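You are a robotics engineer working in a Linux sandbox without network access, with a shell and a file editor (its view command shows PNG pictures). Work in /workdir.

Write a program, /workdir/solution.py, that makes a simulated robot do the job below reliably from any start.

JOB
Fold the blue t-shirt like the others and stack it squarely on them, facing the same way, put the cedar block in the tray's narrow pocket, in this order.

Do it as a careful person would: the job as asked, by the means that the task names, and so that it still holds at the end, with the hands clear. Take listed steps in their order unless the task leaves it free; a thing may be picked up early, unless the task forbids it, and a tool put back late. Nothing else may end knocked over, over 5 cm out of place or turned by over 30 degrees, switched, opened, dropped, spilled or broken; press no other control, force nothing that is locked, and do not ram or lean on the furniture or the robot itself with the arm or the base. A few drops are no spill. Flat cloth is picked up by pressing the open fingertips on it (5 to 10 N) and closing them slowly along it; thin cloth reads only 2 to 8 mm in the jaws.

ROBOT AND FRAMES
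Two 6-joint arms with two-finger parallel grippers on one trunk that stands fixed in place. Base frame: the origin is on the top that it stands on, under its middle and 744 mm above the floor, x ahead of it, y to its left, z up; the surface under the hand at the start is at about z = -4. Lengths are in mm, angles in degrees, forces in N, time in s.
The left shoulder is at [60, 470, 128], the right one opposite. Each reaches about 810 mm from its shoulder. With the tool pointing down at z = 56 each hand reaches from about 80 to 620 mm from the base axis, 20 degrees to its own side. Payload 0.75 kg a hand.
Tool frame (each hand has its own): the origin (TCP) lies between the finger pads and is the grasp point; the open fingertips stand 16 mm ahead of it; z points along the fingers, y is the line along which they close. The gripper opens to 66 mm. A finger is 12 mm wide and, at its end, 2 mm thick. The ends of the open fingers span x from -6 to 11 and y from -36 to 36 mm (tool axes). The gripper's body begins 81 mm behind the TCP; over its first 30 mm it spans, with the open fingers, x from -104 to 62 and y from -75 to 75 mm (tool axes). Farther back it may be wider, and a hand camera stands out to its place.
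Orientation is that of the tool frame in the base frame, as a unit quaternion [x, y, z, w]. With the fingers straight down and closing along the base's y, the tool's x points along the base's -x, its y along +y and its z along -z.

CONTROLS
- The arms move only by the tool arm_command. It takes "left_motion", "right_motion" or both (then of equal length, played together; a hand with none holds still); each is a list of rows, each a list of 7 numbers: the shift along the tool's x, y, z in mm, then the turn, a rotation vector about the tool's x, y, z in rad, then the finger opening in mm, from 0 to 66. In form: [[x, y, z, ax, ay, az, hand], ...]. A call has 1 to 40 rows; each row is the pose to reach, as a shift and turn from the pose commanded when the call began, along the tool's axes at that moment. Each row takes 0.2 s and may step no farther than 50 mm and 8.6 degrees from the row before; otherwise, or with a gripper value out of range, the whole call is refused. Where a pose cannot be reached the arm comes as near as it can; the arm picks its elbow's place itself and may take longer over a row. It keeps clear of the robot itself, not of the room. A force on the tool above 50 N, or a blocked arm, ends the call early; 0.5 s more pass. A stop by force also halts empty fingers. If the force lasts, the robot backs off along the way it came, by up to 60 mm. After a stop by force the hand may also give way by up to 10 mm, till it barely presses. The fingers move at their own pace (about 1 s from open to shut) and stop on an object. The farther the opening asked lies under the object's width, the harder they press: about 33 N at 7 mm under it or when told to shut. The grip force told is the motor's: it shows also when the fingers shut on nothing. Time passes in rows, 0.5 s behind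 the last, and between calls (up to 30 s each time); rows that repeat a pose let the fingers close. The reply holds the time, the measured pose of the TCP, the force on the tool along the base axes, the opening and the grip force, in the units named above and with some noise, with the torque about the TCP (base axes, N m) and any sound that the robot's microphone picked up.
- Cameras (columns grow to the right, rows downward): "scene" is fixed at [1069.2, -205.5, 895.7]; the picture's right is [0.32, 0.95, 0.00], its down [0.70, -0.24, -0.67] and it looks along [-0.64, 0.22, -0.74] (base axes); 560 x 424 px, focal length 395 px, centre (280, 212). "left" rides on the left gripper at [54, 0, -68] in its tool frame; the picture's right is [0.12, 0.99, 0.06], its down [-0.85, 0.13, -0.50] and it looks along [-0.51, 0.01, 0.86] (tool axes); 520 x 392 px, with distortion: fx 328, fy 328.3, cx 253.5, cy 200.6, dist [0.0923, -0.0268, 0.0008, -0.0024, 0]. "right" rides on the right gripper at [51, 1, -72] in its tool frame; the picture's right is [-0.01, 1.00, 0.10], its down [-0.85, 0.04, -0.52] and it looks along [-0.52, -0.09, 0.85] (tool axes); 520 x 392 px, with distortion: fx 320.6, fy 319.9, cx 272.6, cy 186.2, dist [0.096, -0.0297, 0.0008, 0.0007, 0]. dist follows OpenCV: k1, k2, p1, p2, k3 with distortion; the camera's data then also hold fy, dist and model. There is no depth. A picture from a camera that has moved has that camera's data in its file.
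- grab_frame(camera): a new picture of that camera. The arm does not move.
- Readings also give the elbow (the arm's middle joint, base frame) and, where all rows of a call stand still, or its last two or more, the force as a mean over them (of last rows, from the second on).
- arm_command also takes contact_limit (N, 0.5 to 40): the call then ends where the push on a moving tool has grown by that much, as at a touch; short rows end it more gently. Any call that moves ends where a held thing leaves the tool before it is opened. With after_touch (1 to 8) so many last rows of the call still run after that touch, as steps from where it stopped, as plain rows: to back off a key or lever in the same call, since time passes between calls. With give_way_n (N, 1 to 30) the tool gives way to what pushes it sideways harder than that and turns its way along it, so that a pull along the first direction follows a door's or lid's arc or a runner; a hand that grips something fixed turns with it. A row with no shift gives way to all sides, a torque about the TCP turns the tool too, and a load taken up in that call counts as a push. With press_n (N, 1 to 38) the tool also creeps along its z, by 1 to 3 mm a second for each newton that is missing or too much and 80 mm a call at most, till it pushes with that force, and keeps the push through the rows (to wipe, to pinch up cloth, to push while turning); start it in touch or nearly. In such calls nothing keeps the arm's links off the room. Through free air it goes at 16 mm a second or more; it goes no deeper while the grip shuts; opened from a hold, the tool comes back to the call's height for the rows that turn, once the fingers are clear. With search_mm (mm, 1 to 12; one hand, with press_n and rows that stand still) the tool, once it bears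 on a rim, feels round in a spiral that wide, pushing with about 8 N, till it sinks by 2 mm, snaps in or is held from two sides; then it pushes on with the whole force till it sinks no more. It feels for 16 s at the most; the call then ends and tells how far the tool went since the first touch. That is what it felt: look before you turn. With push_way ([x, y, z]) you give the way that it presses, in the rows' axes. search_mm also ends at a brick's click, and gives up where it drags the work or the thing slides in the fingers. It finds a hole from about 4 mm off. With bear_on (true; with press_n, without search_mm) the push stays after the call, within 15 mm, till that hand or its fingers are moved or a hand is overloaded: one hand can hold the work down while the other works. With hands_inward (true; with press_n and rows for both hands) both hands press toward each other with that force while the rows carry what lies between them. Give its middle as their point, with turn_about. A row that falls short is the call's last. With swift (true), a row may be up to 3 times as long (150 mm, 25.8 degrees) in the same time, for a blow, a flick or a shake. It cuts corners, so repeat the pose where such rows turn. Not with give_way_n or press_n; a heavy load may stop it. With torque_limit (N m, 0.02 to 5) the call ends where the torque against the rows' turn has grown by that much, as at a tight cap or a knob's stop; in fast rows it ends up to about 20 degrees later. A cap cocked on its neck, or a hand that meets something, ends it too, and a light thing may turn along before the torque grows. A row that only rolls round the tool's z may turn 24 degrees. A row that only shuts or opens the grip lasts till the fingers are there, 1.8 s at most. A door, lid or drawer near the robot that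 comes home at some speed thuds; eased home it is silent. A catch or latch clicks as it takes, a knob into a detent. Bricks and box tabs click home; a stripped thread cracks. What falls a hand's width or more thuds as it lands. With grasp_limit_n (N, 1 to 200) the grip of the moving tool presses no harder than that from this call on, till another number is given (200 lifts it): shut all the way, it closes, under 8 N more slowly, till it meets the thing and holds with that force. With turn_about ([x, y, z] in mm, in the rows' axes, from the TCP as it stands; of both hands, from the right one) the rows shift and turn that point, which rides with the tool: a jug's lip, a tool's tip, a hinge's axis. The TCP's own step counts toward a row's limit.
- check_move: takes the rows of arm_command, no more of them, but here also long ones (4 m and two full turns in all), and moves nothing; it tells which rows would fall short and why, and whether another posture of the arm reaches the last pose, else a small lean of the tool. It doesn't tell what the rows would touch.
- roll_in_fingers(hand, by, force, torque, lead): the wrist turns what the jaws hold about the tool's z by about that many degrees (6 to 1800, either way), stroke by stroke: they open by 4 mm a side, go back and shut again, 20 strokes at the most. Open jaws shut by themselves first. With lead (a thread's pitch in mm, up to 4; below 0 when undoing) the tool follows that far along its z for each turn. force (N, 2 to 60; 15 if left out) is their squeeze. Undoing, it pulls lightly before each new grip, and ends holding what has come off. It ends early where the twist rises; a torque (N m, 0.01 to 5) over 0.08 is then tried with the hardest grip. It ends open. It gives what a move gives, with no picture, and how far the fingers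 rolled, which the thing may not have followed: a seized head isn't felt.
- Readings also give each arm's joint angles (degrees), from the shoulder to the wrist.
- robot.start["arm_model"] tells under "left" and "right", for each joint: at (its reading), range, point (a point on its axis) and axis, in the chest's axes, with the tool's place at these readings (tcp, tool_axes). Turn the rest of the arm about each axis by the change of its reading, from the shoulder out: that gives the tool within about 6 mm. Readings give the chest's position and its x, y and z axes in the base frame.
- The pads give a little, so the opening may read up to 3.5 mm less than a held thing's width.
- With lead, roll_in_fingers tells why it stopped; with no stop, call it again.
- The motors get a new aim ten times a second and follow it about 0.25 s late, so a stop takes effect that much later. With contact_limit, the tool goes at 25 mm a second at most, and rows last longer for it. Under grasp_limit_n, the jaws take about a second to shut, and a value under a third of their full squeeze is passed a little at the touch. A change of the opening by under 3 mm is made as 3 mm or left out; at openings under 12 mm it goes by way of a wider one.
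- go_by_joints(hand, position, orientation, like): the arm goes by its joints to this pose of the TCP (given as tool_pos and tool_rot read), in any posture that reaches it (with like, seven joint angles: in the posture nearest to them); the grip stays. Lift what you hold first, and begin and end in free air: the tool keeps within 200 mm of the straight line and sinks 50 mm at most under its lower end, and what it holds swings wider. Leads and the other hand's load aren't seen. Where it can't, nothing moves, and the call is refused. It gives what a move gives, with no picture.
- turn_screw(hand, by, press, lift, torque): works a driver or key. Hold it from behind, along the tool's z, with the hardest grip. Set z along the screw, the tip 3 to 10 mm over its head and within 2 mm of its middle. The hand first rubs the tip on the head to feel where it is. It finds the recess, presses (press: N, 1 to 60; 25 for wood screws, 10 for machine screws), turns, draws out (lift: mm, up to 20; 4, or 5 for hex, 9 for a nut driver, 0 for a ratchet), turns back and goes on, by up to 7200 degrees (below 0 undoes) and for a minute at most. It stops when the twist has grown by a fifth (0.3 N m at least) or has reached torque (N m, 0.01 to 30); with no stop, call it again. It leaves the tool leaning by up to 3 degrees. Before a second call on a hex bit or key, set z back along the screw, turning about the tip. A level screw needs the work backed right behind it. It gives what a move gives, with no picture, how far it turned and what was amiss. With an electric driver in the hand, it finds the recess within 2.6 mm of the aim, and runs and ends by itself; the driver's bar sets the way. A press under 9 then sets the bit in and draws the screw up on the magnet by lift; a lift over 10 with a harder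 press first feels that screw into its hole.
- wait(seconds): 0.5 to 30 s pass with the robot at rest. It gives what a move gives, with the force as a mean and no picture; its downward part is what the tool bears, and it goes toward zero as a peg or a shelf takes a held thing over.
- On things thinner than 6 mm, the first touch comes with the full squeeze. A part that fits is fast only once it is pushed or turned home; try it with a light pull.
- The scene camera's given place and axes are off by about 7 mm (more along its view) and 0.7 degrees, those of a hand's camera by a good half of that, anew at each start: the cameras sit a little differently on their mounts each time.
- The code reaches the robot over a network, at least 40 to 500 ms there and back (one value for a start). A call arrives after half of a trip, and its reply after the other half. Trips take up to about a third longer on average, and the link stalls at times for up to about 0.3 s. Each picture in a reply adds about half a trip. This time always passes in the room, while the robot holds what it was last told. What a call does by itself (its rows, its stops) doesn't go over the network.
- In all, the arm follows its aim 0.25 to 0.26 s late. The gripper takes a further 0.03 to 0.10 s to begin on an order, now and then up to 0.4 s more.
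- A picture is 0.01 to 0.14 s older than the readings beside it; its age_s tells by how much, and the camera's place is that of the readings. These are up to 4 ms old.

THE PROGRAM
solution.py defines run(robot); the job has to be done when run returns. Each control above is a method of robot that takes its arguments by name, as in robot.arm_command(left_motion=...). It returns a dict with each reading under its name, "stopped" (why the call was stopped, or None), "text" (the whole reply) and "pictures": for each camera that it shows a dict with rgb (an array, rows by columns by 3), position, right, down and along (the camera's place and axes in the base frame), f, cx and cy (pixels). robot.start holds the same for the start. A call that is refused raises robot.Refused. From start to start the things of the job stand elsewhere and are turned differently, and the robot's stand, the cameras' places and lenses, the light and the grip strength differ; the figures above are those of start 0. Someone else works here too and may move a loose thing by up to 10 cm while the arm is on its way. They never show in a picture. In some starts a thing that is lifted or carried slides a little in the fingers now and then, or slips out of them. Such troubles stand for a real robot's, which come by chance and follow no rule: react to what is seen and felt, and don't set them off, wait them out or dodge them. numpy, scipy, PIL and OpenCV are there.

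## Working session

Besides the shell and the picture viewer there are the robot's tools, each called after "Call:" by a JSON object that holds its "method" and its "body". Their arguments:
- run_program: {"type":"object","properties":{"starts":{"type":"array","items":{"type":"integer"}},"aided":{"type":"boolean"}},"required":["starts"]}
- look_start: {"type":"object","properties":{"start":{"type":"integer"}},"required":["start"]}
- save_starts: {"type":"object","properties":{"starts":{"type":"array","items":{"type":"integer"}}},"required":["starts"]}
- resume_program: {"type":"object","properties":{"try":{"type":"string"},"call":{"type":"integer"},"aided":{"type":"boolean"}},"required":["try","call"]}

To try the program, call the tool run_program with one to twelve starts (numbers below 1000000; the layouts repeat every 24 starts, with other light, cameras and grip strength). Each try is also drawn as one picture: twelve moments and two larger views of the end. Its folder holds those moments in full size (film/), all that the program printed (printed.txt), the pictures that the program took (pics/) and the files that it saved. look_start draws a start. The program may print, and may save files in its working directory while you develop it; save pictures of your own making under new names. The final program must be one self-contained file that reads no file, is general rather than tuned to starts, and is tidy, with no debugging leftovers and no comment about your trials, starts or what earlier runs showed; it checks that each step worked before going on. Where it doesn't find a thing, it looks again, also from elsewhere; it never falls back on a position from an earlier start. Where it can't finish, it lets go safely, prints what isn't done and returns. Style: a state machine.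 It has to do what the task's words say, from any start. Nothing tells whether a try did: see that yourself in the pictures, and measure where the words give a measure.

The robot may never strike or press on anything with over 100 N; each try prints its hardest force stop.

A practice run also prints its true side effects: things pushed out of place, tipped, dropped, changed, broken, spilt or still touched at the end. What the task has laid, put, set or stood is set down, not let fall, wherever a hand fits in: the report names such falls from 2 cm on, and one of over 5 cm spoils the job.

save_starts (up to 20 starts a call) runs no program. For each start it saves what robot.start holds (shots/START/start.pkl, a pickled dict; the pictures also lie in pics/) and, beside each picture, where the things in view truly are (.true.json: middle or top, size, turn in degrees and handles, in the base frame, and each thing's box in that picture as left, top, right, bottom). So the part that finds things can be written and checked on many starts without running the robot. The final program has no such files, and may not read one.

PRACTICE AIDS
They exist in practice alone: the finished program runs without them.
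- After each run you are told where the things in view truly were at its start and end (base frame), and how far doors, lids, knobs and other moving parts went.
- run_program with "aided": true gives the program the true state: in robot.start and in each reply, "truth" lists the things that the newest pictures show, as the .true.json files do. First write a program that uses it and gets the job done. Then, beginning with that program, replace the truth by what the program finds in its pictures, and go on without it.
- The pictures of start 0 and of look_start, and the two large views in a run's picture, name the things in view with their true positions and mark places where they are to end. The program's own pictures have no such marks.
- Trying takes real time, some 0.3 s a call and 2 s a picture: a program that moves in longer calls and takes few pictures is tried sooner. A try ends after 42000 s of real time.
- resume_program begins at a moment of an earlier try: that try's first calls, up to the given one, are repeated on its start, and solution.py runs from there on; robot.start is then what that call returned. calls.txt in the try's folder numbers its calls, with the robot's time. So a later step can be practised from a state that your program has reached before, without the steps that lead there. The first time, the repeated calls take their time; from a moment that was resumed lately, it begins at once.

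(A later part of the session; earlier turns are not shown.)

```bash
cd /workdir && cat src/[a-y]_*.py > solution.py; awk 'length>125' solution.py; grep -a "~" runs/071_start6038/dev.txt | tail -22; cat dev/ends.py dev/measure.py dev/packs.py
```

```text
    ~ find_shirt (719, '[25° w151 wav19 l369 chest231 [151.3  28.6]]', '[-45° w318 wav2 l229 chest0 [233.3 209. ]]')
    ~ shift_seen [ 0.  -1.5]
    ~ shift_seen [ 0.  -4.5]
    ~ folded_shirt (Box([ 348.  -202.8] -94.4° 207x179), np.float64(72.0))
    ~ fit_tray (np.float64(3.177290787461989), Box([ 337.8 -239.6] 88.8° 325x242))
    ~ fit_tray (np.float64(3.0998741090774486), Box([ 338.5 -239.6] 88.6° 325x242))
    ~ folded_shirt (Box([ 348.  -202.8] -94.4° 207x179), np.float64(72.0))
    ~ folded_shirt (Box([ 347.4 -202.9] -94.4° 208x179), np.float64(72.0))
    ~ fit_tray (np.float64(3.302603599398127), Box([ 337.8 -239.6] 88.8° 325x242))
    ~ fit_tray (np.float64(3.2428008172893463), Box([ 337.9 -239.6] 88.6° 325x242))
    ~ fit_tray (np.float64(0.6820673121273593), Box([ 340.8 -239.7] 88.8° 325x242))
    ~ folded_shirt (Box([ 447.4 -401.5] -155.8° 208x176), np.float64(74.0))
    ~ fit_tray (np.float64(3.1553217140281227), Box([ 411.7 -409.2] 29.0° 325x242))
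    ~ fit_tray (np.float64(3.2033784142673105), Box([ 411.4 -408.3] 28.2° 325x242))
    ~ block_near Box([135.  -86.3] 8.3° 41x30)
    ~ block_near Box([134.9 -86.5] 8.0° 41x30)
    ~ crowding 0.0
    ~ crowding 0.0
    ~ block_near Box([134.6 -86.5] 8.0° 42x31)
    ~ block_near Box([ 297.4 -470.4] 118.7° 42x31)
import cv2,glob,sys,numpy as np
ims=[]
for r in sorted(glob.glob('/workdir/runs/'+sys.argv[1])):
    im=cv2.resize(cv2.imread(sorted(glob.glob(r+'/pics/*.png'))[-1]),(200,151)); cv2.putText(im,r[-4:],(4,14),0,.45,(0,255,255),1); ims.append(im)
cv2.imwrite('/workdir/tmp/v2.png',np.vstack([cv2.imread('/workdir/tmp/v.png')]+[np.hstack(ims[i:i+6]) for i in range(0,12,6)]))
"""measure.py runs : the package against the pile, from the program's own last views"""
from core import *
for run in runs(sys.argv[1]):
    rig,V,L=load(run)
    if 'check_stack' not in L['marks']: print(run,'no stack'); continue
    P=Box(**L['marks']['check_stack']['extra']['pile'])
    top,h,o=folded_shirt(rig,[v for v in V if v.label=='check_stack'],'blue')
    m=P.local(top.middle); d=np.array([top.long-P.long,top.wide-P.wide])
    out=next(k for k in range(60) if top.holds(o.rim,k).all())
    print(run.split('start')[1],f'size {top.long:.0f}x{top.wide:.0f} pile {P.long:.0f}x{P.wide:.0f} off',m.round(),'worst edge',(abs(m)+abs(d)/2).round(),f'turn {wrap(top.angle-P.angle):.1f} sticks out {out} h {h:.0f}')
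"""packs.py runs : the package from the scene camera and from above"""
from core import *
ims=[]
for run in runs(sys.argv[1]):
    rig,V,L=load(run)
    if 'check_stack' not in L['marks']: continue
    P=Box(**L['marks']['check_stack']['extra']['pile'])
    W=[v for v in V if v.label=='check_stack']
    g=Grid(P.middle-150,P.middle+150,1.0); im=mosaic(W,g,rig.table+62); line(im,g,P.corners()); text(im,run.split('start')[1]); ims.append(im)
    S=[v for v in V if v.camera=='scene']
    if S:
        v=S[-1]; u=np.ravel(v.pixels(at(P.middle,rig.table+50)[None])).astype(int)
        ims.append(cv2.resize(np.ascontiguousarray(v.rgb[u[1]-65:u[1]+65,u[0]-65:u[0]+65,::-1]).astype(np.uint8),(300,300),interpolation=cv2.INTER_CUBIC))
show(ims,4)
```

View /workdir/runs/071_start6038/film.png

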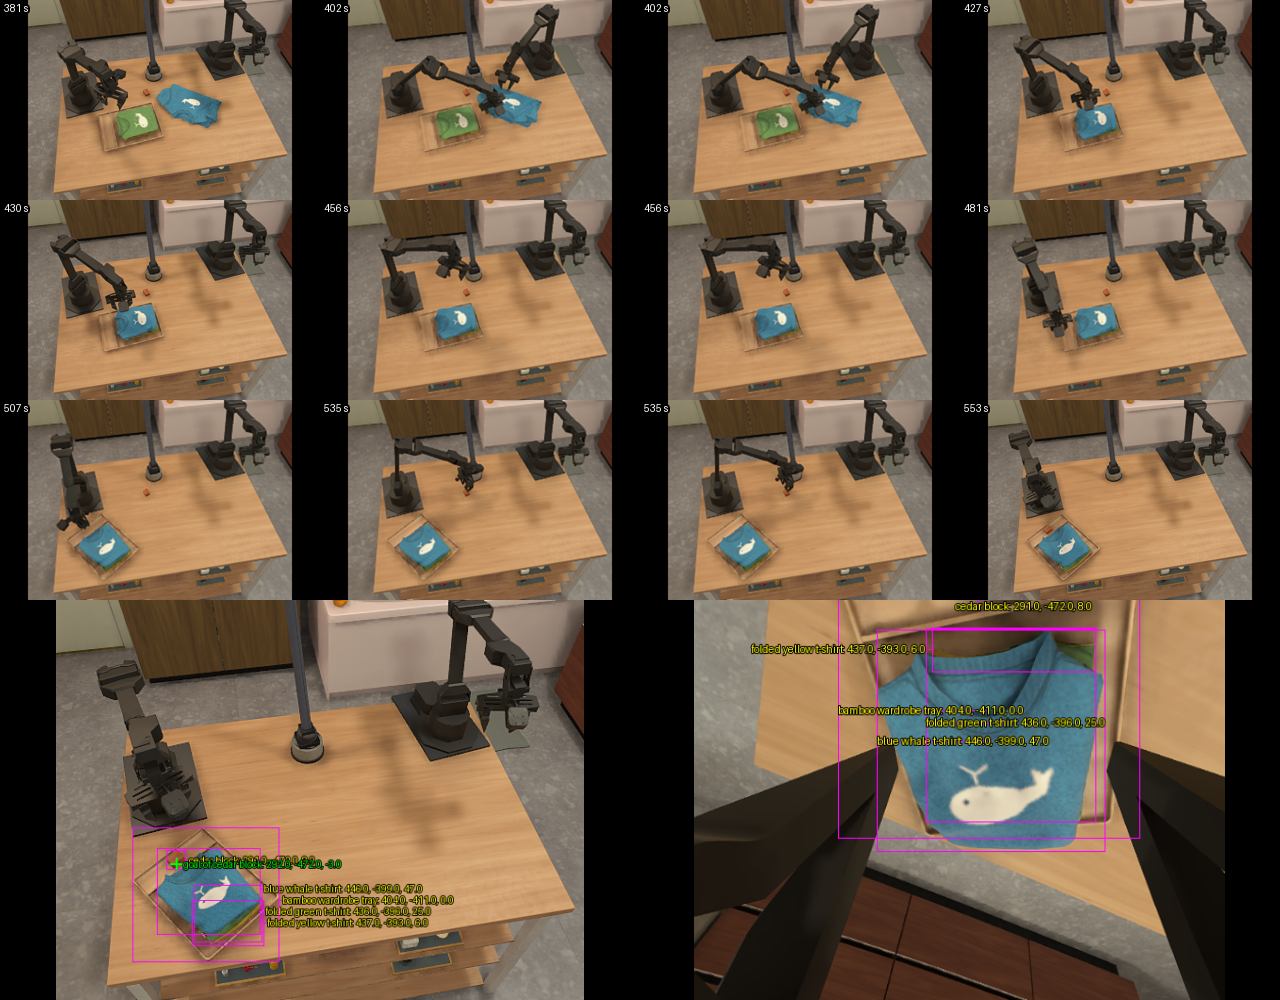

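```bash
cd /workdir && cat src/[a-y]_*.py > solution.py && python3 -c "import solution" && cp solution.py tmp/solution_072.py && (python3 -m pyflakes solution.py 2>/dev/null; true); cd dev && python3 measure.py '071_*'
```

```text
Traceback (most recent call last):
  File "/workdir/dev/measure.py", line 7, in <module>
    top,h,o=folded_shirt(rig,[v for v in V if v.label=='check_stack'],'blue')
            ~~~~~~~~~~~~^^^^^^^^^^^^^^^^^^^^^^^^^^^^^^^^^^^^^^^^^^^^^^^^^^^^^
  File "/workdir/src/e_things.py", line 154, in folded_shirt
    height = top_height(rig, views, dye_outline(rig, views, dye))
                                    ~~~~~~~~~~~^^^^^^^^^^^^^^^^^
  File "/workdir/src/e_things.py", line 148, in dye_outline
    votes = [(2.0 * dyed(view, dye) - 1) * ~view.arm.hidden for view in views]
                    ~~~~^^^^^^^^^^^
  File "/workdir/src/d_shapes.py", line 44, in dyed
    red, blue = np.moveaxis(colour - view.arm.grey, 2, 0)
                                     ^^^^^^^^^^^^^
AttributeError: 'Arm' object has no attribute 'grey'
```

Call:
{"method": "run_program", "body": {"starts": [6039,6007,6019,6000,6032,6034]}}

```text
start 6039: the program ran to its end; ended at 439 s after 277 calls; force stops 0; side effects: none; picture: runs/072_start6039/film.png
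truly, at the start (base frame, mm): blue whale t-shirt middle [495.0, 347.0, 29.0], its own corners (two of the hem, then the upper outer ends) [[470.0, 326.0, 7.0], [496.0, 328.0, 0.0], [580.0, 287.0, -1.0], [435.0, 431.0, 0.0]], the middle of its top edge [531.0, 379.0, 0.0], 21% lying open; cedar block middle [354.0, 332.0, 9.0], turned -40.0 degrees; tray's narrow pocket top [338.0, -435.0, 3.0], turned 87.0 degrees
truly, at the end (base frame, mm): blue whale t-shirt middle [518.0, -437.0, 54.0], its own corners (two of the hem, then the upper outer ends) [[414.0, -461.0, 44.0], [422.0, -394.0, 44.0], [492.0, -466.0, 51.0], [512.0, -390.0, 43.0]], the middle of its top edge [407.0, -434.0, 55.0], 28% lying open; cedar block middle [340.0, -425.0, 14.0], turned 87.0 degrees; tray's narrow pocket top [343.0, -424.0, 3.0], turned 88.0 degrees; folded green t-shirt middle [502.0, -431.0, 32.0]; bamboo wardrobe tray middle [469.0, -429.0, 6.0], turned 88.0 degrees; folded yellow t-shirt middle [505.0, -429.0, 13.0]
Done.

start 6007: the program ran to its end; ended at 392 s after 271 calls; force stops 0; side effects: none; picture: runs/072_start6007/film.png
truly, at the start (base frame, mm): blue whale t-shirt middle [611.0, 355.0, 28.0], its own corners (two of the hem, then the upper outer ends) [[582.0, 336.0, 6.0], [609.0, 336.0, -1.0], [688.0, 285.0, -2.0], [560.0, 445.0, -1.0]], the middle of its top edge [649.0, 382.0, -1.0], 21% lying open; cedar block middle [449.0, 430.0, 8.0], turned 146.0 degrees; tray's narrow pocket top [327.0, -396.0, 2.0], turned 88.0 degrees
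truly, at the end (base frame, mm): blue whale t-shirt middle [493.0, -393.0, 52.0], its own corners (two of the hem, then the upper outer ends) [[388.0, -421.0, 43.0], [388.0, -340.0, 44.0], [471.0, -408.0, 54.0], [478.0, -350.0, 41.0]], the middle of its top edge [385.0, -395.0, 50.0], 28% lying open; cedar block middle [337.0, -394.0, 12.0], turned -92.0 degrees; tray's narrow pocket top [332.0, -393.0, 2.0], turned 89.0 degrees; folded green t-shirt middle [482.0, -397.0, 30.0]; bamboo wardrobe tray middle [451.0, -395.0, 5.0], turned 89.0 degrees; folded yellow t-shirt middle [484.0, -395.0, 11.0]
Done.

start 6019: the program ran to its end; ended at 631 s after 329 calls; force stops 0; side effects: none; picture: runs/072_start6019/film.png
truly, at the start (base frame, mm): blue whale t-shirt middle [333.0, 363.0, 29.0], its own corners (two of the hem, then the upper outer ends) [[300.0, 357.0, 6.0], [324.0, 346.0, -1.0], [377.0, 269.0, -1.0], [322.0, 466.0, 0.0]], the middle of its top edge [379.0, 373.0, 0.0], 21% lying open; cedar block middle [205.0, 291.0, 8.0], turned -67.0 degrees; tray's narrow pocket top [286.0, -477.0, 3.0], turned 113.0 degrees; folded green t-shirt middle [436.0, -415.0, 33.0]; folded yellow t-shirt middle [437.0, -411.0, 13.0]; bamboo wardrobe tray middle [404.0, -427.0, 6.0], turned 113.0 degrees
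truly, at the end (base frame, mm): blue whale t-shirt middle [454.0, -398.0, 52.0], its own corners (two of the hem, then the upper outer ends) [[368.0, -463.0, 44.0], [351.0, -394.0, 43.0], [439.0, -453.0, 51.0], [415.0, -363.0, 38.0]], the middle of its top edge [352.0, -441.0, 52.0], 27% lying open; cedar block middle [291.0, -474.0, 13.0], turned 116.0 degrees; tray's narrow pocket top [291.0, -471.0, 3.0], turned 116.0 degrees; folded green t-shirt middle [441.0, -402.0, 31.0]; bamboo wardrobe tray middle [407.0, -416.0, 6.0], turned 116.0 degrees; folded yellow t-shirt middle [442.0, -399.0, 12.0]
place_block: the block does not lie where it was seen
Done.

start 6000: the program ran to its end; ended at 419 s after 282 calls; force stops 0; side effects: none; picture: runs/072_start6000/film.png
truly, at the start (base frame, mm): blue whale t-shirt middle [613.0, 427.0, 26.0], its own corners (two of the hem, then the upper outer ends) [[581.0, 417.0, 4.0], [606.0, 409.0, -3.0], [667.0, 338.0, -3.0], [591.0, 528.0, -3.0]], the middle of its top edge [658.0, 442.0, -3.0], 21% lying open; cedar block middle [403.0, 456.0, 7.0], turned -170.0 degrees; tray's narrow pocket top [443.0, -392.0, 1.0], turned 113.0 degrees; bamboo wardrobe tray middle [557.0, -343.0, 4.0], turned 113.0 degrees; folded green t-shirt middle [608.0, -343.0, 30.0]; folded yellow t-shirt middle [590.0, -328.0, 10.0]
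truly, at the end (base frame, mm): blue whale t-shirt middle [628.0, -346.0, 51.0], its own corners (two of the hem, then the upper outer ends) [[545.0, -384.0, 42.0], [542.0, -359.0, 51.0], [597.0, -398.0, 51.0], [591.0, -305.0, 40.0]], the middle of its top edge [530.0, -411.0, 43.0], 27% lying open; cedar block middle [455.0, -387.0, 12.0], turned 115.0 degrees; tray's narrow pocket top [450.0, -386.0, 1.0], turned 115.0 degrees; bamboo wardrobe tray middle [563.0, -334.0, 4.0], turned 115.0 degrees; folded green t-shirt middle [614.0, -333.0, 27.0]; folded yellow t-shirt middle [595.0, -317.0, 10.0]
park_block: the block does not lie where it was seen
Done.

start 6032: the program ran to its end; ended at 394 s after 281 calls; force stops 0; side effects: none; picture: runs/072_start6032/film.png
truly, at the start (base frame, mm): blue whale t-shirt middle [427.0, 371.0, 25.0], its own corners (two of the hem, then the upper outer ends) [[393.0, 370.0, 3.0], [416.0, 356.0, -4.0], [457.0, 272.0, -4.0], [430.0, 475.0, -4.0]], the middle of its top edge [474.0, 375.0, -4.0], 21% lying open; cedar block middle [335.0, 411.0, 5.0], turned -22.0 degrees; tray's narrow pocket top [336.0, -322.0, 0.0], turned 80.0 degrees; folded green t-shirt middle [495.0, -352.0, 29.0]; bamboo wardrobe tray middle [462.0, -345.0, 3.0], turned 80.0 degrees; folded yellow t-shirt middle [498.0, -350.0, 9.0]
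truly, at the end (base frame, mm): blue whale t-shirt middle [514.0, -350.0, 48.0], its own corners (two of the hem, then the upper outer ends) [[401.0, -369.0, 40.0], [450.0, -272.0, 48.0], [459.0, -355.0, 45.0], [498.0, -308.0, 38.0]], the middle of its top edge [409.0, -328.0, 43.0], 29% lying open; cedar block middle [349.0, -317.0, 10.0], turned -105.0 degrees; tray's narrow pocket top [346.0, -318.0, 0.0], turned 80.0 degrees; folded green t-shirt middle [506.0, -351.0, 28.0]; bamboo wardrobe tray middle [472.0, -340.0, 3.0], turned 80.0 degrees; folded yellow t-shirt middle [508.0, -349.0, 9.0]
Done.

start 6034: the program ran to its end; ended at 473 s after 323 calls; force stops 0; side effects: none; picture: runs/072_start6034/film.png
truly, at the start (base frame, mm): blue whale t-shirt middle [275.0, 383.0, 21.0], its own corners (two of the hem, then the upper outer ends) [[243.0, 374.0, -2.0], [268.0, 365.0, -9.0], [327.0, 292.0, -9.0], [256.0, 484.0, -8.0]], the middle of its top edge [320.0, 396.0, -8.0], 21% lying open; cedar block middle [118.0, 346.0, 1.0], turned 148.0 degrees; tray's narrow pocket top [310.0, -428.0, -5.0], turned 113.0 degrees; folded green t-shirt middle [453.0, -367.0, 25.0]; bamboo wardrobe tray middle [422.0, -379.0, -2.0], turned 113.0 degrees; folded yellow t-shirt middle [454.0, -364.0, 5.0]
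truly, at the end (base frame, mm): blue whale t-shirt middle [459.0, -355.0, 43.0], its own corners (two of the hem, then the upper outer ends) [[375.0, -430.0, 35.0], [355.0, -339.0, 35.0], [423.0, -391.0, 47.0], [416.0, -323.0, 32.0]], the middle of its top edge [355.0, -397.0, 38.0], 28% lying open; cedar block middle [311.0, -417.0, 6.0], turned 115.0 degrees; tray's narrow pocket top [310.0, -417.0, -5.0], turned 114.0 degrees; folded green t-shirt middle [456.0, -359.0, 23.0]; bamboo wardrobe tray middle [422.0, -368.0, -2.0], turned 114.0 degrees; folded yellow t-shirt middle [457.0, -356.0, 4.0]
Done.
```

Call:
{"method": "run_program", "body": {"starts": [6043,6044,6045,6046,6047,6048,6049,6050,6051,6052,6053,6054]}}

```text
start 6043: the program ran to its end; ended at 500 s after 272 calls; force stops 0; side effects: none; picture: runs/073_start6043/film.png
truly, at the start (base frame, mm): blue whale t-shirt middle [333.0, 363.0, 29.0], its own corners (two of the hem, then the upper outer ends) [[300.0, 357.0, 6.0], [324.0, 346.0, -1.0], [377.0, 269.0, -1.0], [322.0, 466.0, 0.0]], the middle of its top edge [379.0, 373.0, 0.0], 21% lying open; cedar block middle [205.0, 291.0, 8.0], turned -67.0 degrees; tray's narrow pocket top [286.0, -477.0, 3.0], turned 113.0 degrees; folded green t-shirt middle [436.0, -415.0, 33.0]; folded yellow t-shirt middle [437.0, -411.0, 13.0]; bamboo wardrobe tray middle [404.0, -427.0, 6.0], turned 113.0 degrees
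truly, at the end (base frame, mm): blue whale t-shirt middle [449.0, -387.0, 53.0], its own corners (two of the hem, then the upper outer ends) [[362.0, -459.0, 44.0], [352.0, -376.0, 46.0], [425.0, -397.0, 52.0], [418.0, -349.0, 39.0]], the middle of its top edge [350.0, -434.0, 51.0], 28% lying open; cedar block middle [290.0, -467.0, 13.0], turned 115.0 degrees; tray's narrow pocket top [289.0, -466.0, 3.0], turned 115.0 degrees; folded green t-shirt middle [439.0, -398.0, 31.0]; bamboo wardrobe tray middle [405.0, -411.0, 6.0], turned 115.0 degrees; folded yellow t-shirt middle [440.0, -395.0, 12.0]
Done.

start 6044: the program ran to its end; ended at 447 s after 290 calls; force stops 0; side effects: none; picture: runs/073_start6044/film.png
truly, at the start (base frame, mm): blue whale t-shirt middle [381.0, 499.0, 28.0], its own corners (two of the hem, then the upper outer ends) [[355.0, 477.0, 6.0], [381.0, 480.0, -1.0], [466.0, 439.0, -1.0], [320.0, 583.0, 0.0]], the middle of its top edge [416.0, 530.0, 0.0], 21% lying open; cedar block middle [171.0, 365.0, 9.0], turned -90.0 degrees; tray's narrow pocket top [309.0, -424.0, 3.0], turned 102.0 degrees; folded green t-shirt middle [466.0, -400.0, 32.0]; folded yellow t-shirt middle [468.0, -397.0, 13.0]; bamboo wardrobe tray middle [430.0, -399.0, 6.0], turned 102.0 degrees
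truly, at the end (base frame, mm): blue whale t-shirt middle [484.0, -392.0, 52.0], its own corners (two of the hem, then the upper outer ends) [[394.0, -440.0, 44.0], [380.0, -354.0, 50.0], [455.0, -424.0, 59.0], [459.0, -348.0, 41.0]], the middle of its top edge [377.0, -413.0, 51.0], 27% lying open; cedar block middle [314.0, -420.0, 14.0], turned 102.0 degrees; tray's narrow pocket top [314.0, -420.0, 3.0], turned 102.0 degrees; folded green t-shirt middle [472.0, -398.0, 31.0]; bamboo wardrobe tray middle [434.0, -394.0, 6.0], turned 102.0 degrees; folded yellow t-shirt middle [473.0, -396.0, 12.0]
Done.

start 6045: the program ran to its end; ended at 473 s after 322 calls; force stops 0; side effects: none; picture: runs/073_start6045/film.png
truly, at the start (base frame, mm): blue whale t-shirt middle [593.0, 334.0, 26.0], its own corners (two of the hem, then the upper outer ends) [[562.0, 321.0, 4.0], [588.0, 315.0, -3.0], [655.0, 250.0, -3.0], [561.0, 432.0, -3.0]], the middle of its top edge [636.0, 353.0, -3.0], 21% lying open; cedar block middle [419.0, 431.0, 7.0], turned -179.0 degrees; tray's narrow pocket top [323.0, -448.0, 1.0], turned 90.0 degrees
truly, at the end (base frame, mm): blue whale t-shirt middle [497.0, -434.0, 50.0], its own corners (two of the hem, then the upper outer ends) [[392.0, -457.0, 42.0], [426.0, -379.0, 51.0], [444.0, -468.0, 49.0], [488.0, -386.0, 39.0]], the middle of its top edge [389.0, -429.0, 47.0], 27% lying open; cedar block middle [323.0, -443.0, 13.0], turned 95.0 degrees; tray's narrow pocket top [323.0, -441.0, 1.0], turned 95.0 degrees; folded green t-shirt middle [481.0, -435.0, 30.0]; bamboo wardrobe tray middle [456.0, -429.0, 4.0], turned 95.0 degrees; folded yellow t-shirt middle [483.0, -433.0, 11.0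]
Done.

start 6046: the program ran to its end; ended at 412 s after 281 calls; force stops 0; side effects: none; picture: runs/073_start6046/film.png
truly, at the start (base frame, mm): blue whale t-shirt middle [452.0, 491.0, 25.0], its own corners (two of the hem, then the upper outer ends) [[422.0, 475.0, 3.0], [449.0, 472.0, -4.0], [522.0, 414.0, -4.0], [411.0, 586.0, -3.0]], the middle of its top edge [493.0, 514.0, -3.0], 22% lying open; cedar block middle [248.0, 483.0, 6.0], turned 149.0 degrees; tray's narrow pocket top [405.0, -231.0, 0.0], turned 84.0 degrees; folded green t-shirt middle [554.0, -247.0, 29.0]; bamboo wardrobe tray middle [523.0, -243.0, 2.0], turned 84.0 degrees; folded yellow t-shirt middle [557.0, -245.0, 9.0]
truly, at the end (base frame, mm): blue whale t-shirt middle [574.0, -250.0, 50.0], its own corners (two of the hem, then the upper outer ends) [[457.0, -277.0, 40.0], [485.0, -207.0, 40.0], [537.0, -284.0, 49.0], [548.0, -198.0, 37.0]], the middle of its top edge [466.0, -249.0, 50.0], 27% lying open; cedar block middle [416.0, -245.0, 11.0], turned 88.0 degrees; tray's narrow pocket top [414.0, -237.0, 0.0], turned 86.0 degrees; folded green t-shirt middle [563.0, -252.0, 28.0]; bamboo wardrobe tray middle [532.0, -247.0, 2.0], turned 86.0 degrees; folded yellow t-shirt middle [565.0, -250.0, 9.0]
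Done.

start 6047: the program ran to its end; ended at 459 s after 279 calls; force stops 0; side effects: none; picture: runs/073_start6047/film.png
truly, at the start (base frame, mm): blue whale t-shirt middle [274.0, 418.0, 22.0], its own corners (two of the hem, then the upper outer ends) [[241.0, 410.0, 0.0], [266.0, 401.0, -7.0], [323.0, 327.0, -7.0], [258.0, 521.0, -6.0]], the middle of its top edge [320.0, 431.0, -6.0], 21% lying open; cedar block middle [162.0, 358.0, 3.0], turned 141.0 degrees; tray's narrow pocket top [286.0, -444.0, -3.0], turned 122.0 degrees; folded green t-shirt middle [426.0, -358.0, 27.0]; bamboo wardrobe tray middle [396.0, -376.0, 0.0], turned 122.0 degrees; folded yellow t-shirt middle [427.0, -355.0, 7.0]
truly, at the end (base frame, mm): blue whale t-shirt middle [433.0, -347.0, 47.0], its own corners (two of the hem, then the upper outer ends) [[367.0, -408.0, 38.0], [330.0, -346.0, 37.0], [405.0, -391.0, 45.0], [397.0, -316.0, 36.0]], the middle of its top edge [337.0, -402.0, 39.0], 27% lying open; cedar block middle [284.0, -435.0, 8.0], turned 124.0 degrees; tray's narrow pocket top [285.0, -435.0, -3.0], turned 123.0 degrees; folded green t-shirt middle [428.0, -349.0, 25.0]; bamboo wardrobe tray middle [394.0, -365.0, 0.0], turned 123.0 degrees; folded yellow t-shirt middle [428.0, -346.0, 6.0]
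Done.

start 6048: the program ran to its end; ended at 485 s after 267 calls; force stops 0; side effects: none; picture: runs/073_start6048/film.png
truly, at the start (base frame, mm): blue whale t-shirt middle [613.0, 427.0, 26.0], its own corners (two of the hem, then the upper outer ends) [[581.0, 417.0, 4.0], [606.0, 409.0, -3.0], [667.0, 338.0, -3.0], [591.0, 528.0, -3.0]], the middle of its top edge [658.0, 442.0, -3.0], 21% lying open; cedar block middle [403.0, 456.0, 7.0], turned -170.0 degrees; tray's narrow pocket top [443.0, -392.0, 1.0], turned 113.0 degrees
truly, at the end (base frame, mm): blue whale t-shirt middle [610.0, -331.0, 50.0], its own corners (two of the hem, then the upper outer ends) [[531.0, -427.0, 40.0], [496.0, -344.0, 42.0], [604.0, -369.0, 48.0], [587.0, -304.0, 41.0]], the middle of its top edge [520.0, -384.0, 49.0], 29% lying open; cedar block middle [443.0, -387.0, 12.0], turned 116.0 degrees; tray's narrow pocket top [439.0, -387.0, 1.0], turned 116.0 degrees; bamboo wardrobe tray middle [552.0, -333.0, 4.0], turned 116.0 degrees; folded green t-shirt middle [603.0, -331.0, 28.0]; folded yellow t-shirt middle [583.0, -317.0, 10.0]
Done.

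start 6049: the program ran to its end; ended at 402 s after 279 calls; force stops 0; side effects: none; picture: runs/073_start6049/film.png
truly, at the start (base frame, mm): blue whale t-shirt middle [586.0, 343.0, 25.0], its own corners (two of the hem, then the upper outer ends) [[553.0, 335.0, 3.0], [578.0, 326.0, -4.0], [637.0, 253.0, -5.0], [567.0, 445.0, -4.0]], the middle of its top edge [631.0, 357.0, -4.0], 21% lying open; cedar block middle [399.0, 393.0, 6.0], turned -162.0 degrees; tray's narrow pocket top [235.0, -319.0, -1.0], turned 88.0 degrees; folded green t-shirt middle [395.0, -324.0, 29.0]; folded yellow t-shirt middle [397.0, -322.0, 9.0]; bamboo wardrobe tray middle [361.0, -322.0, 2.0], turned 88.0 degrees
truly, at the end (base frame, mm): blue whale t-shirt middle [412.0, -321.0, 48.0], its own corners (two of the hem, then the upper outer ends) [[312.0, -340.0, 40.0], [327.0, -265.0, 40.0], [368.0, -349.0, 48.0], [403.0, -277.0, 37.0]], the middle of its top edge [301.0, -318.0, 42.0], 27% lying open; cedar block middle [248.0, -313.0, 11.0], turned 89.0 degrees; tray's narrow pocket top [244.0, -310.0, -1.0], turned 89.0 degrees; folded green t-shirt middle [404.0, -317.0, 27.0]; folded yellow t-shirt middle [406.0, -314.0, 9.0]; bamboo wardrobe tray middle [370.0, -312.0, 2.0], turned 89.0 degrees
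Done.

start 6050: the program ran to its end; ended at 447 s after 296 calls; force stops 0; side effects: none; picture: runs/073_start6050/film.png
truly, at the start (base frame, mm): blue whale t-shirt middle [549.0, 512.0, 26.0], its own corners (two of the hem, then the upper outer ends) [[520.0, 495.0, 4.0], [546.0, 493.0, -3.0], [621.0, 436.0, -4.0], [507.0, 606.0, -3.0]], the middle of its top edge [590.0, 536.0, -3.0], 21% lying open; cedar block middle [386.0, 394.0, 5.0], turned 167.0 degrees; tray's narrow pocket top [393.0, -342.0, 0.0], turned 98.0 degrees; folded green t-shirt middle [551.0, -321.0, 30.0]; bamboo wardrobe tray middle [517.0, -325.0, 3.0], turned 98.0 degrees; folded yellow t-shirt middle [553.0, -318.0, 10.0]
truly, at the end (base frame, mm): blue whale t-shirt middle [562.0, -302.0, 49.0], its own corners (two of the hem, then the upper outer ends) [[460.0, -345.0, 41.0], [472.0, -284.0, 41.0], [533.0, -339.0, 53.0], [538.0, -252.0, 36.0]], the middle of its top edge [454.0, -326.0, 46.0], 27% lying open; cedar block middle [396.0, -334.0, 10.0], turned 101.0 degrees; tray's narrow pocket top [395.0, -331.0, 0.0], turned 102.0 degrees; bamboo wardrobe tray middle [518.0, -306.0, 3.0], turned 102.0 degrees; folded green t-shirt middle [553.0, -301.0, 28.0]; folded yellow t-shirt middle [555.0, -298.0, 9.0]
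Done.

start 6051: the program ran to its end; ended at 450 s after 286 calls; force stops 0; side effects: none; picture: runs/073_start6051/film.png
truly, at the start (base frame, mm): blue whale t-shirt middle [405.0, 506.0, 22.0], its own corners (two of the hem, then the upper outer ends) [[376.0, 488.0, 0.0], [403.0, 487.0, -7.0], [480.0, 434.0, -7.0], [356.0, 597.0, -7.0]], the middle of its top edge [444.0, 532.0, -7.0], 22% lying open; cedar block middle [215.0, 395.0, 3.0], turned -7.0 degrees; tray's narrow pocket top [382.0, -286.0, -3.0], turned 67.0 degrees; folded green t-shirt middle [525.0, -346.0, 26.0]; bamboo wardrobe tray middle [495.0, -333.0, 0.0], turned 67.0 degrees; folded yellow t-shirt middle [528.0, -345.0, 6.0]
truly, at the end (base frame, mm): blue whale t-shirt middle [549.0, -353.0, 45.0], its own corners (two of the hem, then the upper outer ends) [[457.0, -328.0, 37.0], [474.0, -285.0, 37.0], [503.0, -374.0, 48.0], [566.0, -303.0, 33.0]], the middle of its top edge [443.0, -308.0, 40.0], 28% lying open; cedar block middle [394.0, -278.0, 7.0], turned -112.0 degrees; tray's narrow pocket top [393.0, -277.0, -3.0], turned 68.0 degrees; folded green t-shirt middle [536.0, -339.0, 24.0]; bamboo wardrobe tray middle [507.0, -321.0, 0.0], turned 68.0 degrees; folded yellow t-shirt middle [539.0, -337.0, 6.0]
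Done.

start 6052: the program ran to its end; ended at 413 s after 275 calls; force stops 0; side effects: none; picture: runs/073_start6052/film.png
truly, at the start (base frame, mm): blue whale t-shirt middle [507.0, 362.0, 27.0], its own corners (two of the hem, then the upper outer ends) [[475.0, 353.0, 5.0], [500.0, 344.0, -2.0], [559.0, 271.0, -2.0], [488.0, 464.0, -2.0]], the middle of its top edge [553.0, 375.0, -2.0], 21% lying open; cedar block middle [326.0, 426.0, 7.0], turned -29.0 degrees; tray's narrow pocket top [164.0, -270.0, 1.0], turned 86.0 degrees; folded green t-shirt middle [321.0, -283.0, 31.0]; folded yellow t-shirt middle [323.0, -280.0, 11.0]; bamboo wardrobe tray middle [288.0, -279.0, 4.0], turned 86.0 degrees
truly, at the end (base frame, mm): blue whale t-shirt middle [340.0, -257.0, 52.0], its own corners (two of the hem, then the upper outer ends) [[227.0, -291.0, 42.0], [266.0, -221.0, 45.0], [315.0, -269.0, 50.0], [327.0, -215.0, 36.0]], the middle of its top edge [230.0, -254.0, 51.0], 28% lying open; cedar block middle [170.0, -261.0, 12.0], turned 90.0 degrees; tray's narrow pocket top [170.0, -258.0, 1.0], turned 90.0 degrees; folded green t-shirt middle [329.0, -261.0, 29.0]; folded yellow t-shirt middle [331.0, -259.0, 11.0]; bamboo wardrobe tray middle [294.0, -258.0, 4.0], turned 90.0 degrees
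Done.

start 6053: the program ran to its end; ended at 512 s after 295 calls; force stops 0; side effects: none; picture: runs/073_start6053/film.png
truly, at the start (base frame, mm): blue whale t-shirt middle [446.0, 331.0, 29.0], its own corners (two of the hem, then the upper outer ends) [[418.0, 311.0, 7.0], [445.0, 312.0, 0.0], [525.0, 263.0, 0.0], [394.0, 420.0, 0.0]], the middle of its top edge [484.0, 359.0, 0.0], 21% lying open; cedar block middle [347.0, 244.0, 9.0], turned -105.0 degrees; tray's narrow pocket top [310.0, -286.0, 3.0], turned 52.0 degrees; bamboo wardrobe tray middle [401.0, -358.0, 6.0], turned 52.0 degrees; folded green t-shirt middle [423.0, -377.0, 33.0]; folded yellow t-shirt middle [426.0, -376.0, 13.0]
truly, at the end (base frame, mm): blue whale t-shirt middle [438.0, -383.0, 54.0], its own corners (two of the hem, then the upper outer ends) [[343.0, -338.0, 44.0], [393.0, -292.0, 43.0], [387.0, -380.0, 56.0], [440.0, -348.0, 41.0]], the middle of its top edge [347.0, -318.0, 55.0], 29% lying open; cedar block middle [314.0, -288.0, 13.0], turned 144.0 degrees; tray's narrow pocket top [317.0, -281.0, 3.0], turned 54.0 degrees; folded green t-shirt middle [430.0, -373.0, 31.0]; folded yellow t-shirt middle [433.0, -373.0, 13.0]; bamboo wardrobe tray middle [412.0, -349.0, 6.0], turned 54.0 degrees
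place_block: the block does not lie where it was seen
Done.

start 6054: the program ran to its end; ended at 473 s after 338 calls; force stops 0; side effects: none; picture: runs/073_start6054/film.png
truly, at the start (base frame, mm): blue whale t-shirt middle [384.0, 557.0, 27.0], its own corners (two of the hem, then the upper outer ends) [[360.0, 533.0, 5.0], [386.0, 538.0, -2.0], [474.0, 505.0, -2.0], [316.0, 635.0, -2.0]], the middle of its top edge [416.0, 591.0, -1.0], 21% lying open; cedar block middle [208.0, 496.0, 7.0], turned -57.0 degrees; tray's narrow pocket top [372.0, -263.0, 2.0], turned 106.0 degrees; bamboo wardrobe tray middle [499.0, -227.0, 5.0], turned 106.0 degrees; folded green t-shirt middle [533.0, -218.0, 32.0]; folded yellow t-shirt middle [534.0, -215.0, 12.0]
truly, at the end (base frame, mm): blue whale t-shirt middle [547.0, -192.0, 50.0], its own corners (two of the hem, then the upper outer ends) [[454.0, -249.0, 43.0], [436.0, -180.0, 42.0], [530.0, -235.0, 50.0], [519.0, -151.0, 37.0]], the middle of its top edge [444.0, -227.0, 48.0], 27% lying open; cedar block middle [374.0, -250.0, 13.0], turned 109.0 degrees; tray's narrow pocket top [374.0, -250.0, 2.0], turned 109.0 degrees; bamboo wardrobe tray middle [498.0, -207.0, 5.0], turned 109.0 degrees; folded green t-shirt middle [534.0, -197.0, 30.0]; folded yellow t-shirt middle [535.0, -194.0, 11.0]
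park_block: the block does not lie where it was seen
Done.
```

Call:
{"method": "save_starts", "body": {"starts": [6043,6044,6045,6046,6047,6048,6049,6050,6051,6052,6053,6054]}}

```text
shots/6043: start.pkl, pics/000_scene.true.json, pics/000_right.true.json, pics/000_left.true.json
shots/6044: start.pkl, pics/000_scene.true.json, pics/000_right.true.json, pics/000_left.true.json
shots/6045: start.pkl, pics/000_scene.true.json, pics/000_right.true.json, pics/000_left.true.json
shots/6046: start.pkl, pics/000_scene.true.json, pics/000_right.true.json, pics/000_left.true.json
shots/6047: start.pkl, pics/000_scene.true.json, pics/000_right.true.json, pics/000_left.true.json
shots/6048: start.pkl, pics/000_scene.true.json, pics/000_right.true.json, pics/000_left.true.json
shots/6049: start.pkl, pics/000_scene.true.json, pics/000_right.true.json, pics/000_left.true.json
shots/6050: start.pkl, pics/000_scene.true.json, pics/000_right.true.json, pics/000_left.true.json
shots/6051: start.pkl, pics/000_scene.true.json, pics/000_right.true.json, pics/000_left.true.json
shots/6052: start.pkl, pics/000_scene.true.json, pics/000_right.true.json, pics/000_left.true.json
shots/6053: start.pkl, pics/000_scene.true.json, pics/000_right.true.json, pics/000_left.true.json
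shots/6054: start.pkl, pics/000_scene.true.json, pics/000_right.true.json, pics/000_left.true.json
```

```bash
cd /workdir && ls runs | grep ^073 | timeout 560 xargs -P2 -n1 python3 dev/replay.py 2>&1 | grep -v "^/workdir" | sort | uniq -c
```

```text
     12 Done.
      1 park_block: the block does not lie where it was seen
      1 place_block: the block does not lie where it was seen
```

```bash
cd /workdir/dev && python3 packs.py '073_*'; python3 measure.py '073_*'; python3 ends.py '073_*'; grep -a "block" ../runs/073_start605[34]/dev.txt | grep -a "~\|TROUBLE" | cut -c14-120
```

```text
6043 size 214x187 pile 215x179 off [-8. -7.] worst edge [ 8. 11.] turn -5.8 sticks out 7 h 70
6044 size 212x187 pile 215x180 off [-6. -5.] worst edge [7. 9.] turn -4.4 sticks out 5 h 68
6045 size 210x184 pile 214x180 off [-12.  -4.] worst edge [14.  6.] turn -3.4 sticks out 7 h 68
6046 size 216x182 pile 215x182 off [-5. -4.] worst edge [5. 4.] turn -0.9 sticks out 4 h 68
6047 size 213x186 pile 215x178 off [ 1. -2.] worst edge [2. 5.] turn -3.6 sticks out 4 h 68
6048 size 203x182 pile 207x178 off [2. 0.] worst edge [4. 2.] turn -2.8 sticks out 5 h 74
6049 size 206x187 pile 214x179 off [-1.  1.] worst edge [5. 4.] turn -3.4 sticks out 4 h 68
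6050 size 205x175 pile 216x180 off [-2.  1.] worst edge [8. 4.] turn -3.5 sticks out 7 h 72
6051 size 214x176 pile 214x179 off [-10.   3.] worst edge [10.  5.] turn -1.4 sticks out 6 h 70
6052 size 214x191 pile 212x180 off [-4. -5.] worst edge [ 5. 10.] turn -5.5 sticks out 5 h 68
6053 size 219x191 pile 213x180 off [-6.  3.] worst edge [8. 8.] turn -1.3 sticks out 6 h 70
6054 size 213x181 pile 216x180 off [-8. -2.] worst edge [9. 3.] turn -0.9 sticks out 6 h 68
tart6053/dev.txt:    ~ find_block Box([352.1 242.8] 75.9° 41x29)
tart6053/dev.txt:    ~ block_near Box([352.6 240.5] 74.3° 39x29)
tart6053/dev.txt:    ~ block_near Box([352.8 240.5] 74.8° 39x28)
tart6053/dev.txt:    ~ block_near Box([353.3 240.1] 74.0° 38x29)
tart6053/dev.txt:    ~ block_near Box([135.3 -83.3] 8.7° 39x28)
tart6053/dev.txt:    ~ block_near Box([135.4 -83.6] 8.2° 38x28)
tart6053/dev.txt:    ~ block_near Box([135.5 -83.7] 8.0° 38x28)
tart6053/dev.txt:    ~ block_near Box([  63.2 -103.8] 8.3° 37x28)
tart6053/dev.txt:!! TROUBLE place_block the block does not lie where it was seen
tart6053/dev.txt:    ~ find_block TROUBLE the cedar block is not in sight
tart6053/dev.txt:    ~ find_block TROUBLE the cedar block is not in sight
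tart6053/dev.txt:    ~ find_block Box([  42.  -103.6] 11.7° 39x28)
tart6053/dev.txt:    ~ block_near Box([  39.2 -110.4] 10.2° 38x28)
tart6053/dev.txt:    ~ block_near Box([  39.3 -110.6] 190.3° 38x28)
tart6053/dev.txt:    ~ block_near Box([  38.8 -110.1] 10.4° 38x28)
tart6053/dev.txt:    ~ block_near Box([ 313.6 -289.8] 143.6° 39x27)
tart6054/dev.txt:    ~ find_block TROUBLE the cedar block is not in sight
tart6054/dev.txt:    ~ find_block Box([204.  496.3] 126.2° 39x29)
tart6054/dev.txt:    ~ block_near Box([204.2 497. ] 124.9° 39x29)
tart6054/dev.txt:    ~ block_near Box([204.3 497.3] 125.3° 39x29)
tart6054/dev.txt:    ~ block_near Box([218.8 476.8] 127.6° 39x29)
tart6054/dev.txt:!! TROUBLE park_block the block does not lie where it was seen
tart6054/dev.txt:    ~ find_block TROUBLE the cedar block is not in sight
tart6054/dev.txt:    ~ find_block Box([258. 420.] 126.6° 39x29)
tart6054/dev.txt:    ~ block_near Box([258.1 419. ] 126.9° 39x29)
tart6054/dev.txt:    ~ block_near Box([258.1 419.2] 126.7° 39x29)
tart6054/dev.txt:    ~ block_near Box([258.4 419.4] 127.2° 38x29)
tart6054/dev.txt:    ~ block_near Box([136.5 -86.5] 8.1° 39x30)
tart6054/dev.txt:    ~ block_near Box([136.  -86.3] 8.6° 39x29)
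tart6054/dev.txt:    ~ block_near Box([136.  -86.3] 8.5° 39x29)
tart6054/dev.txt:    ~ block_near Box([136.3 -86.3] 8.8° 39x29)
tart6054/dev.txt:    ~ block_near Box([ 378.8 -247.3] 109.9° 39x29)
```

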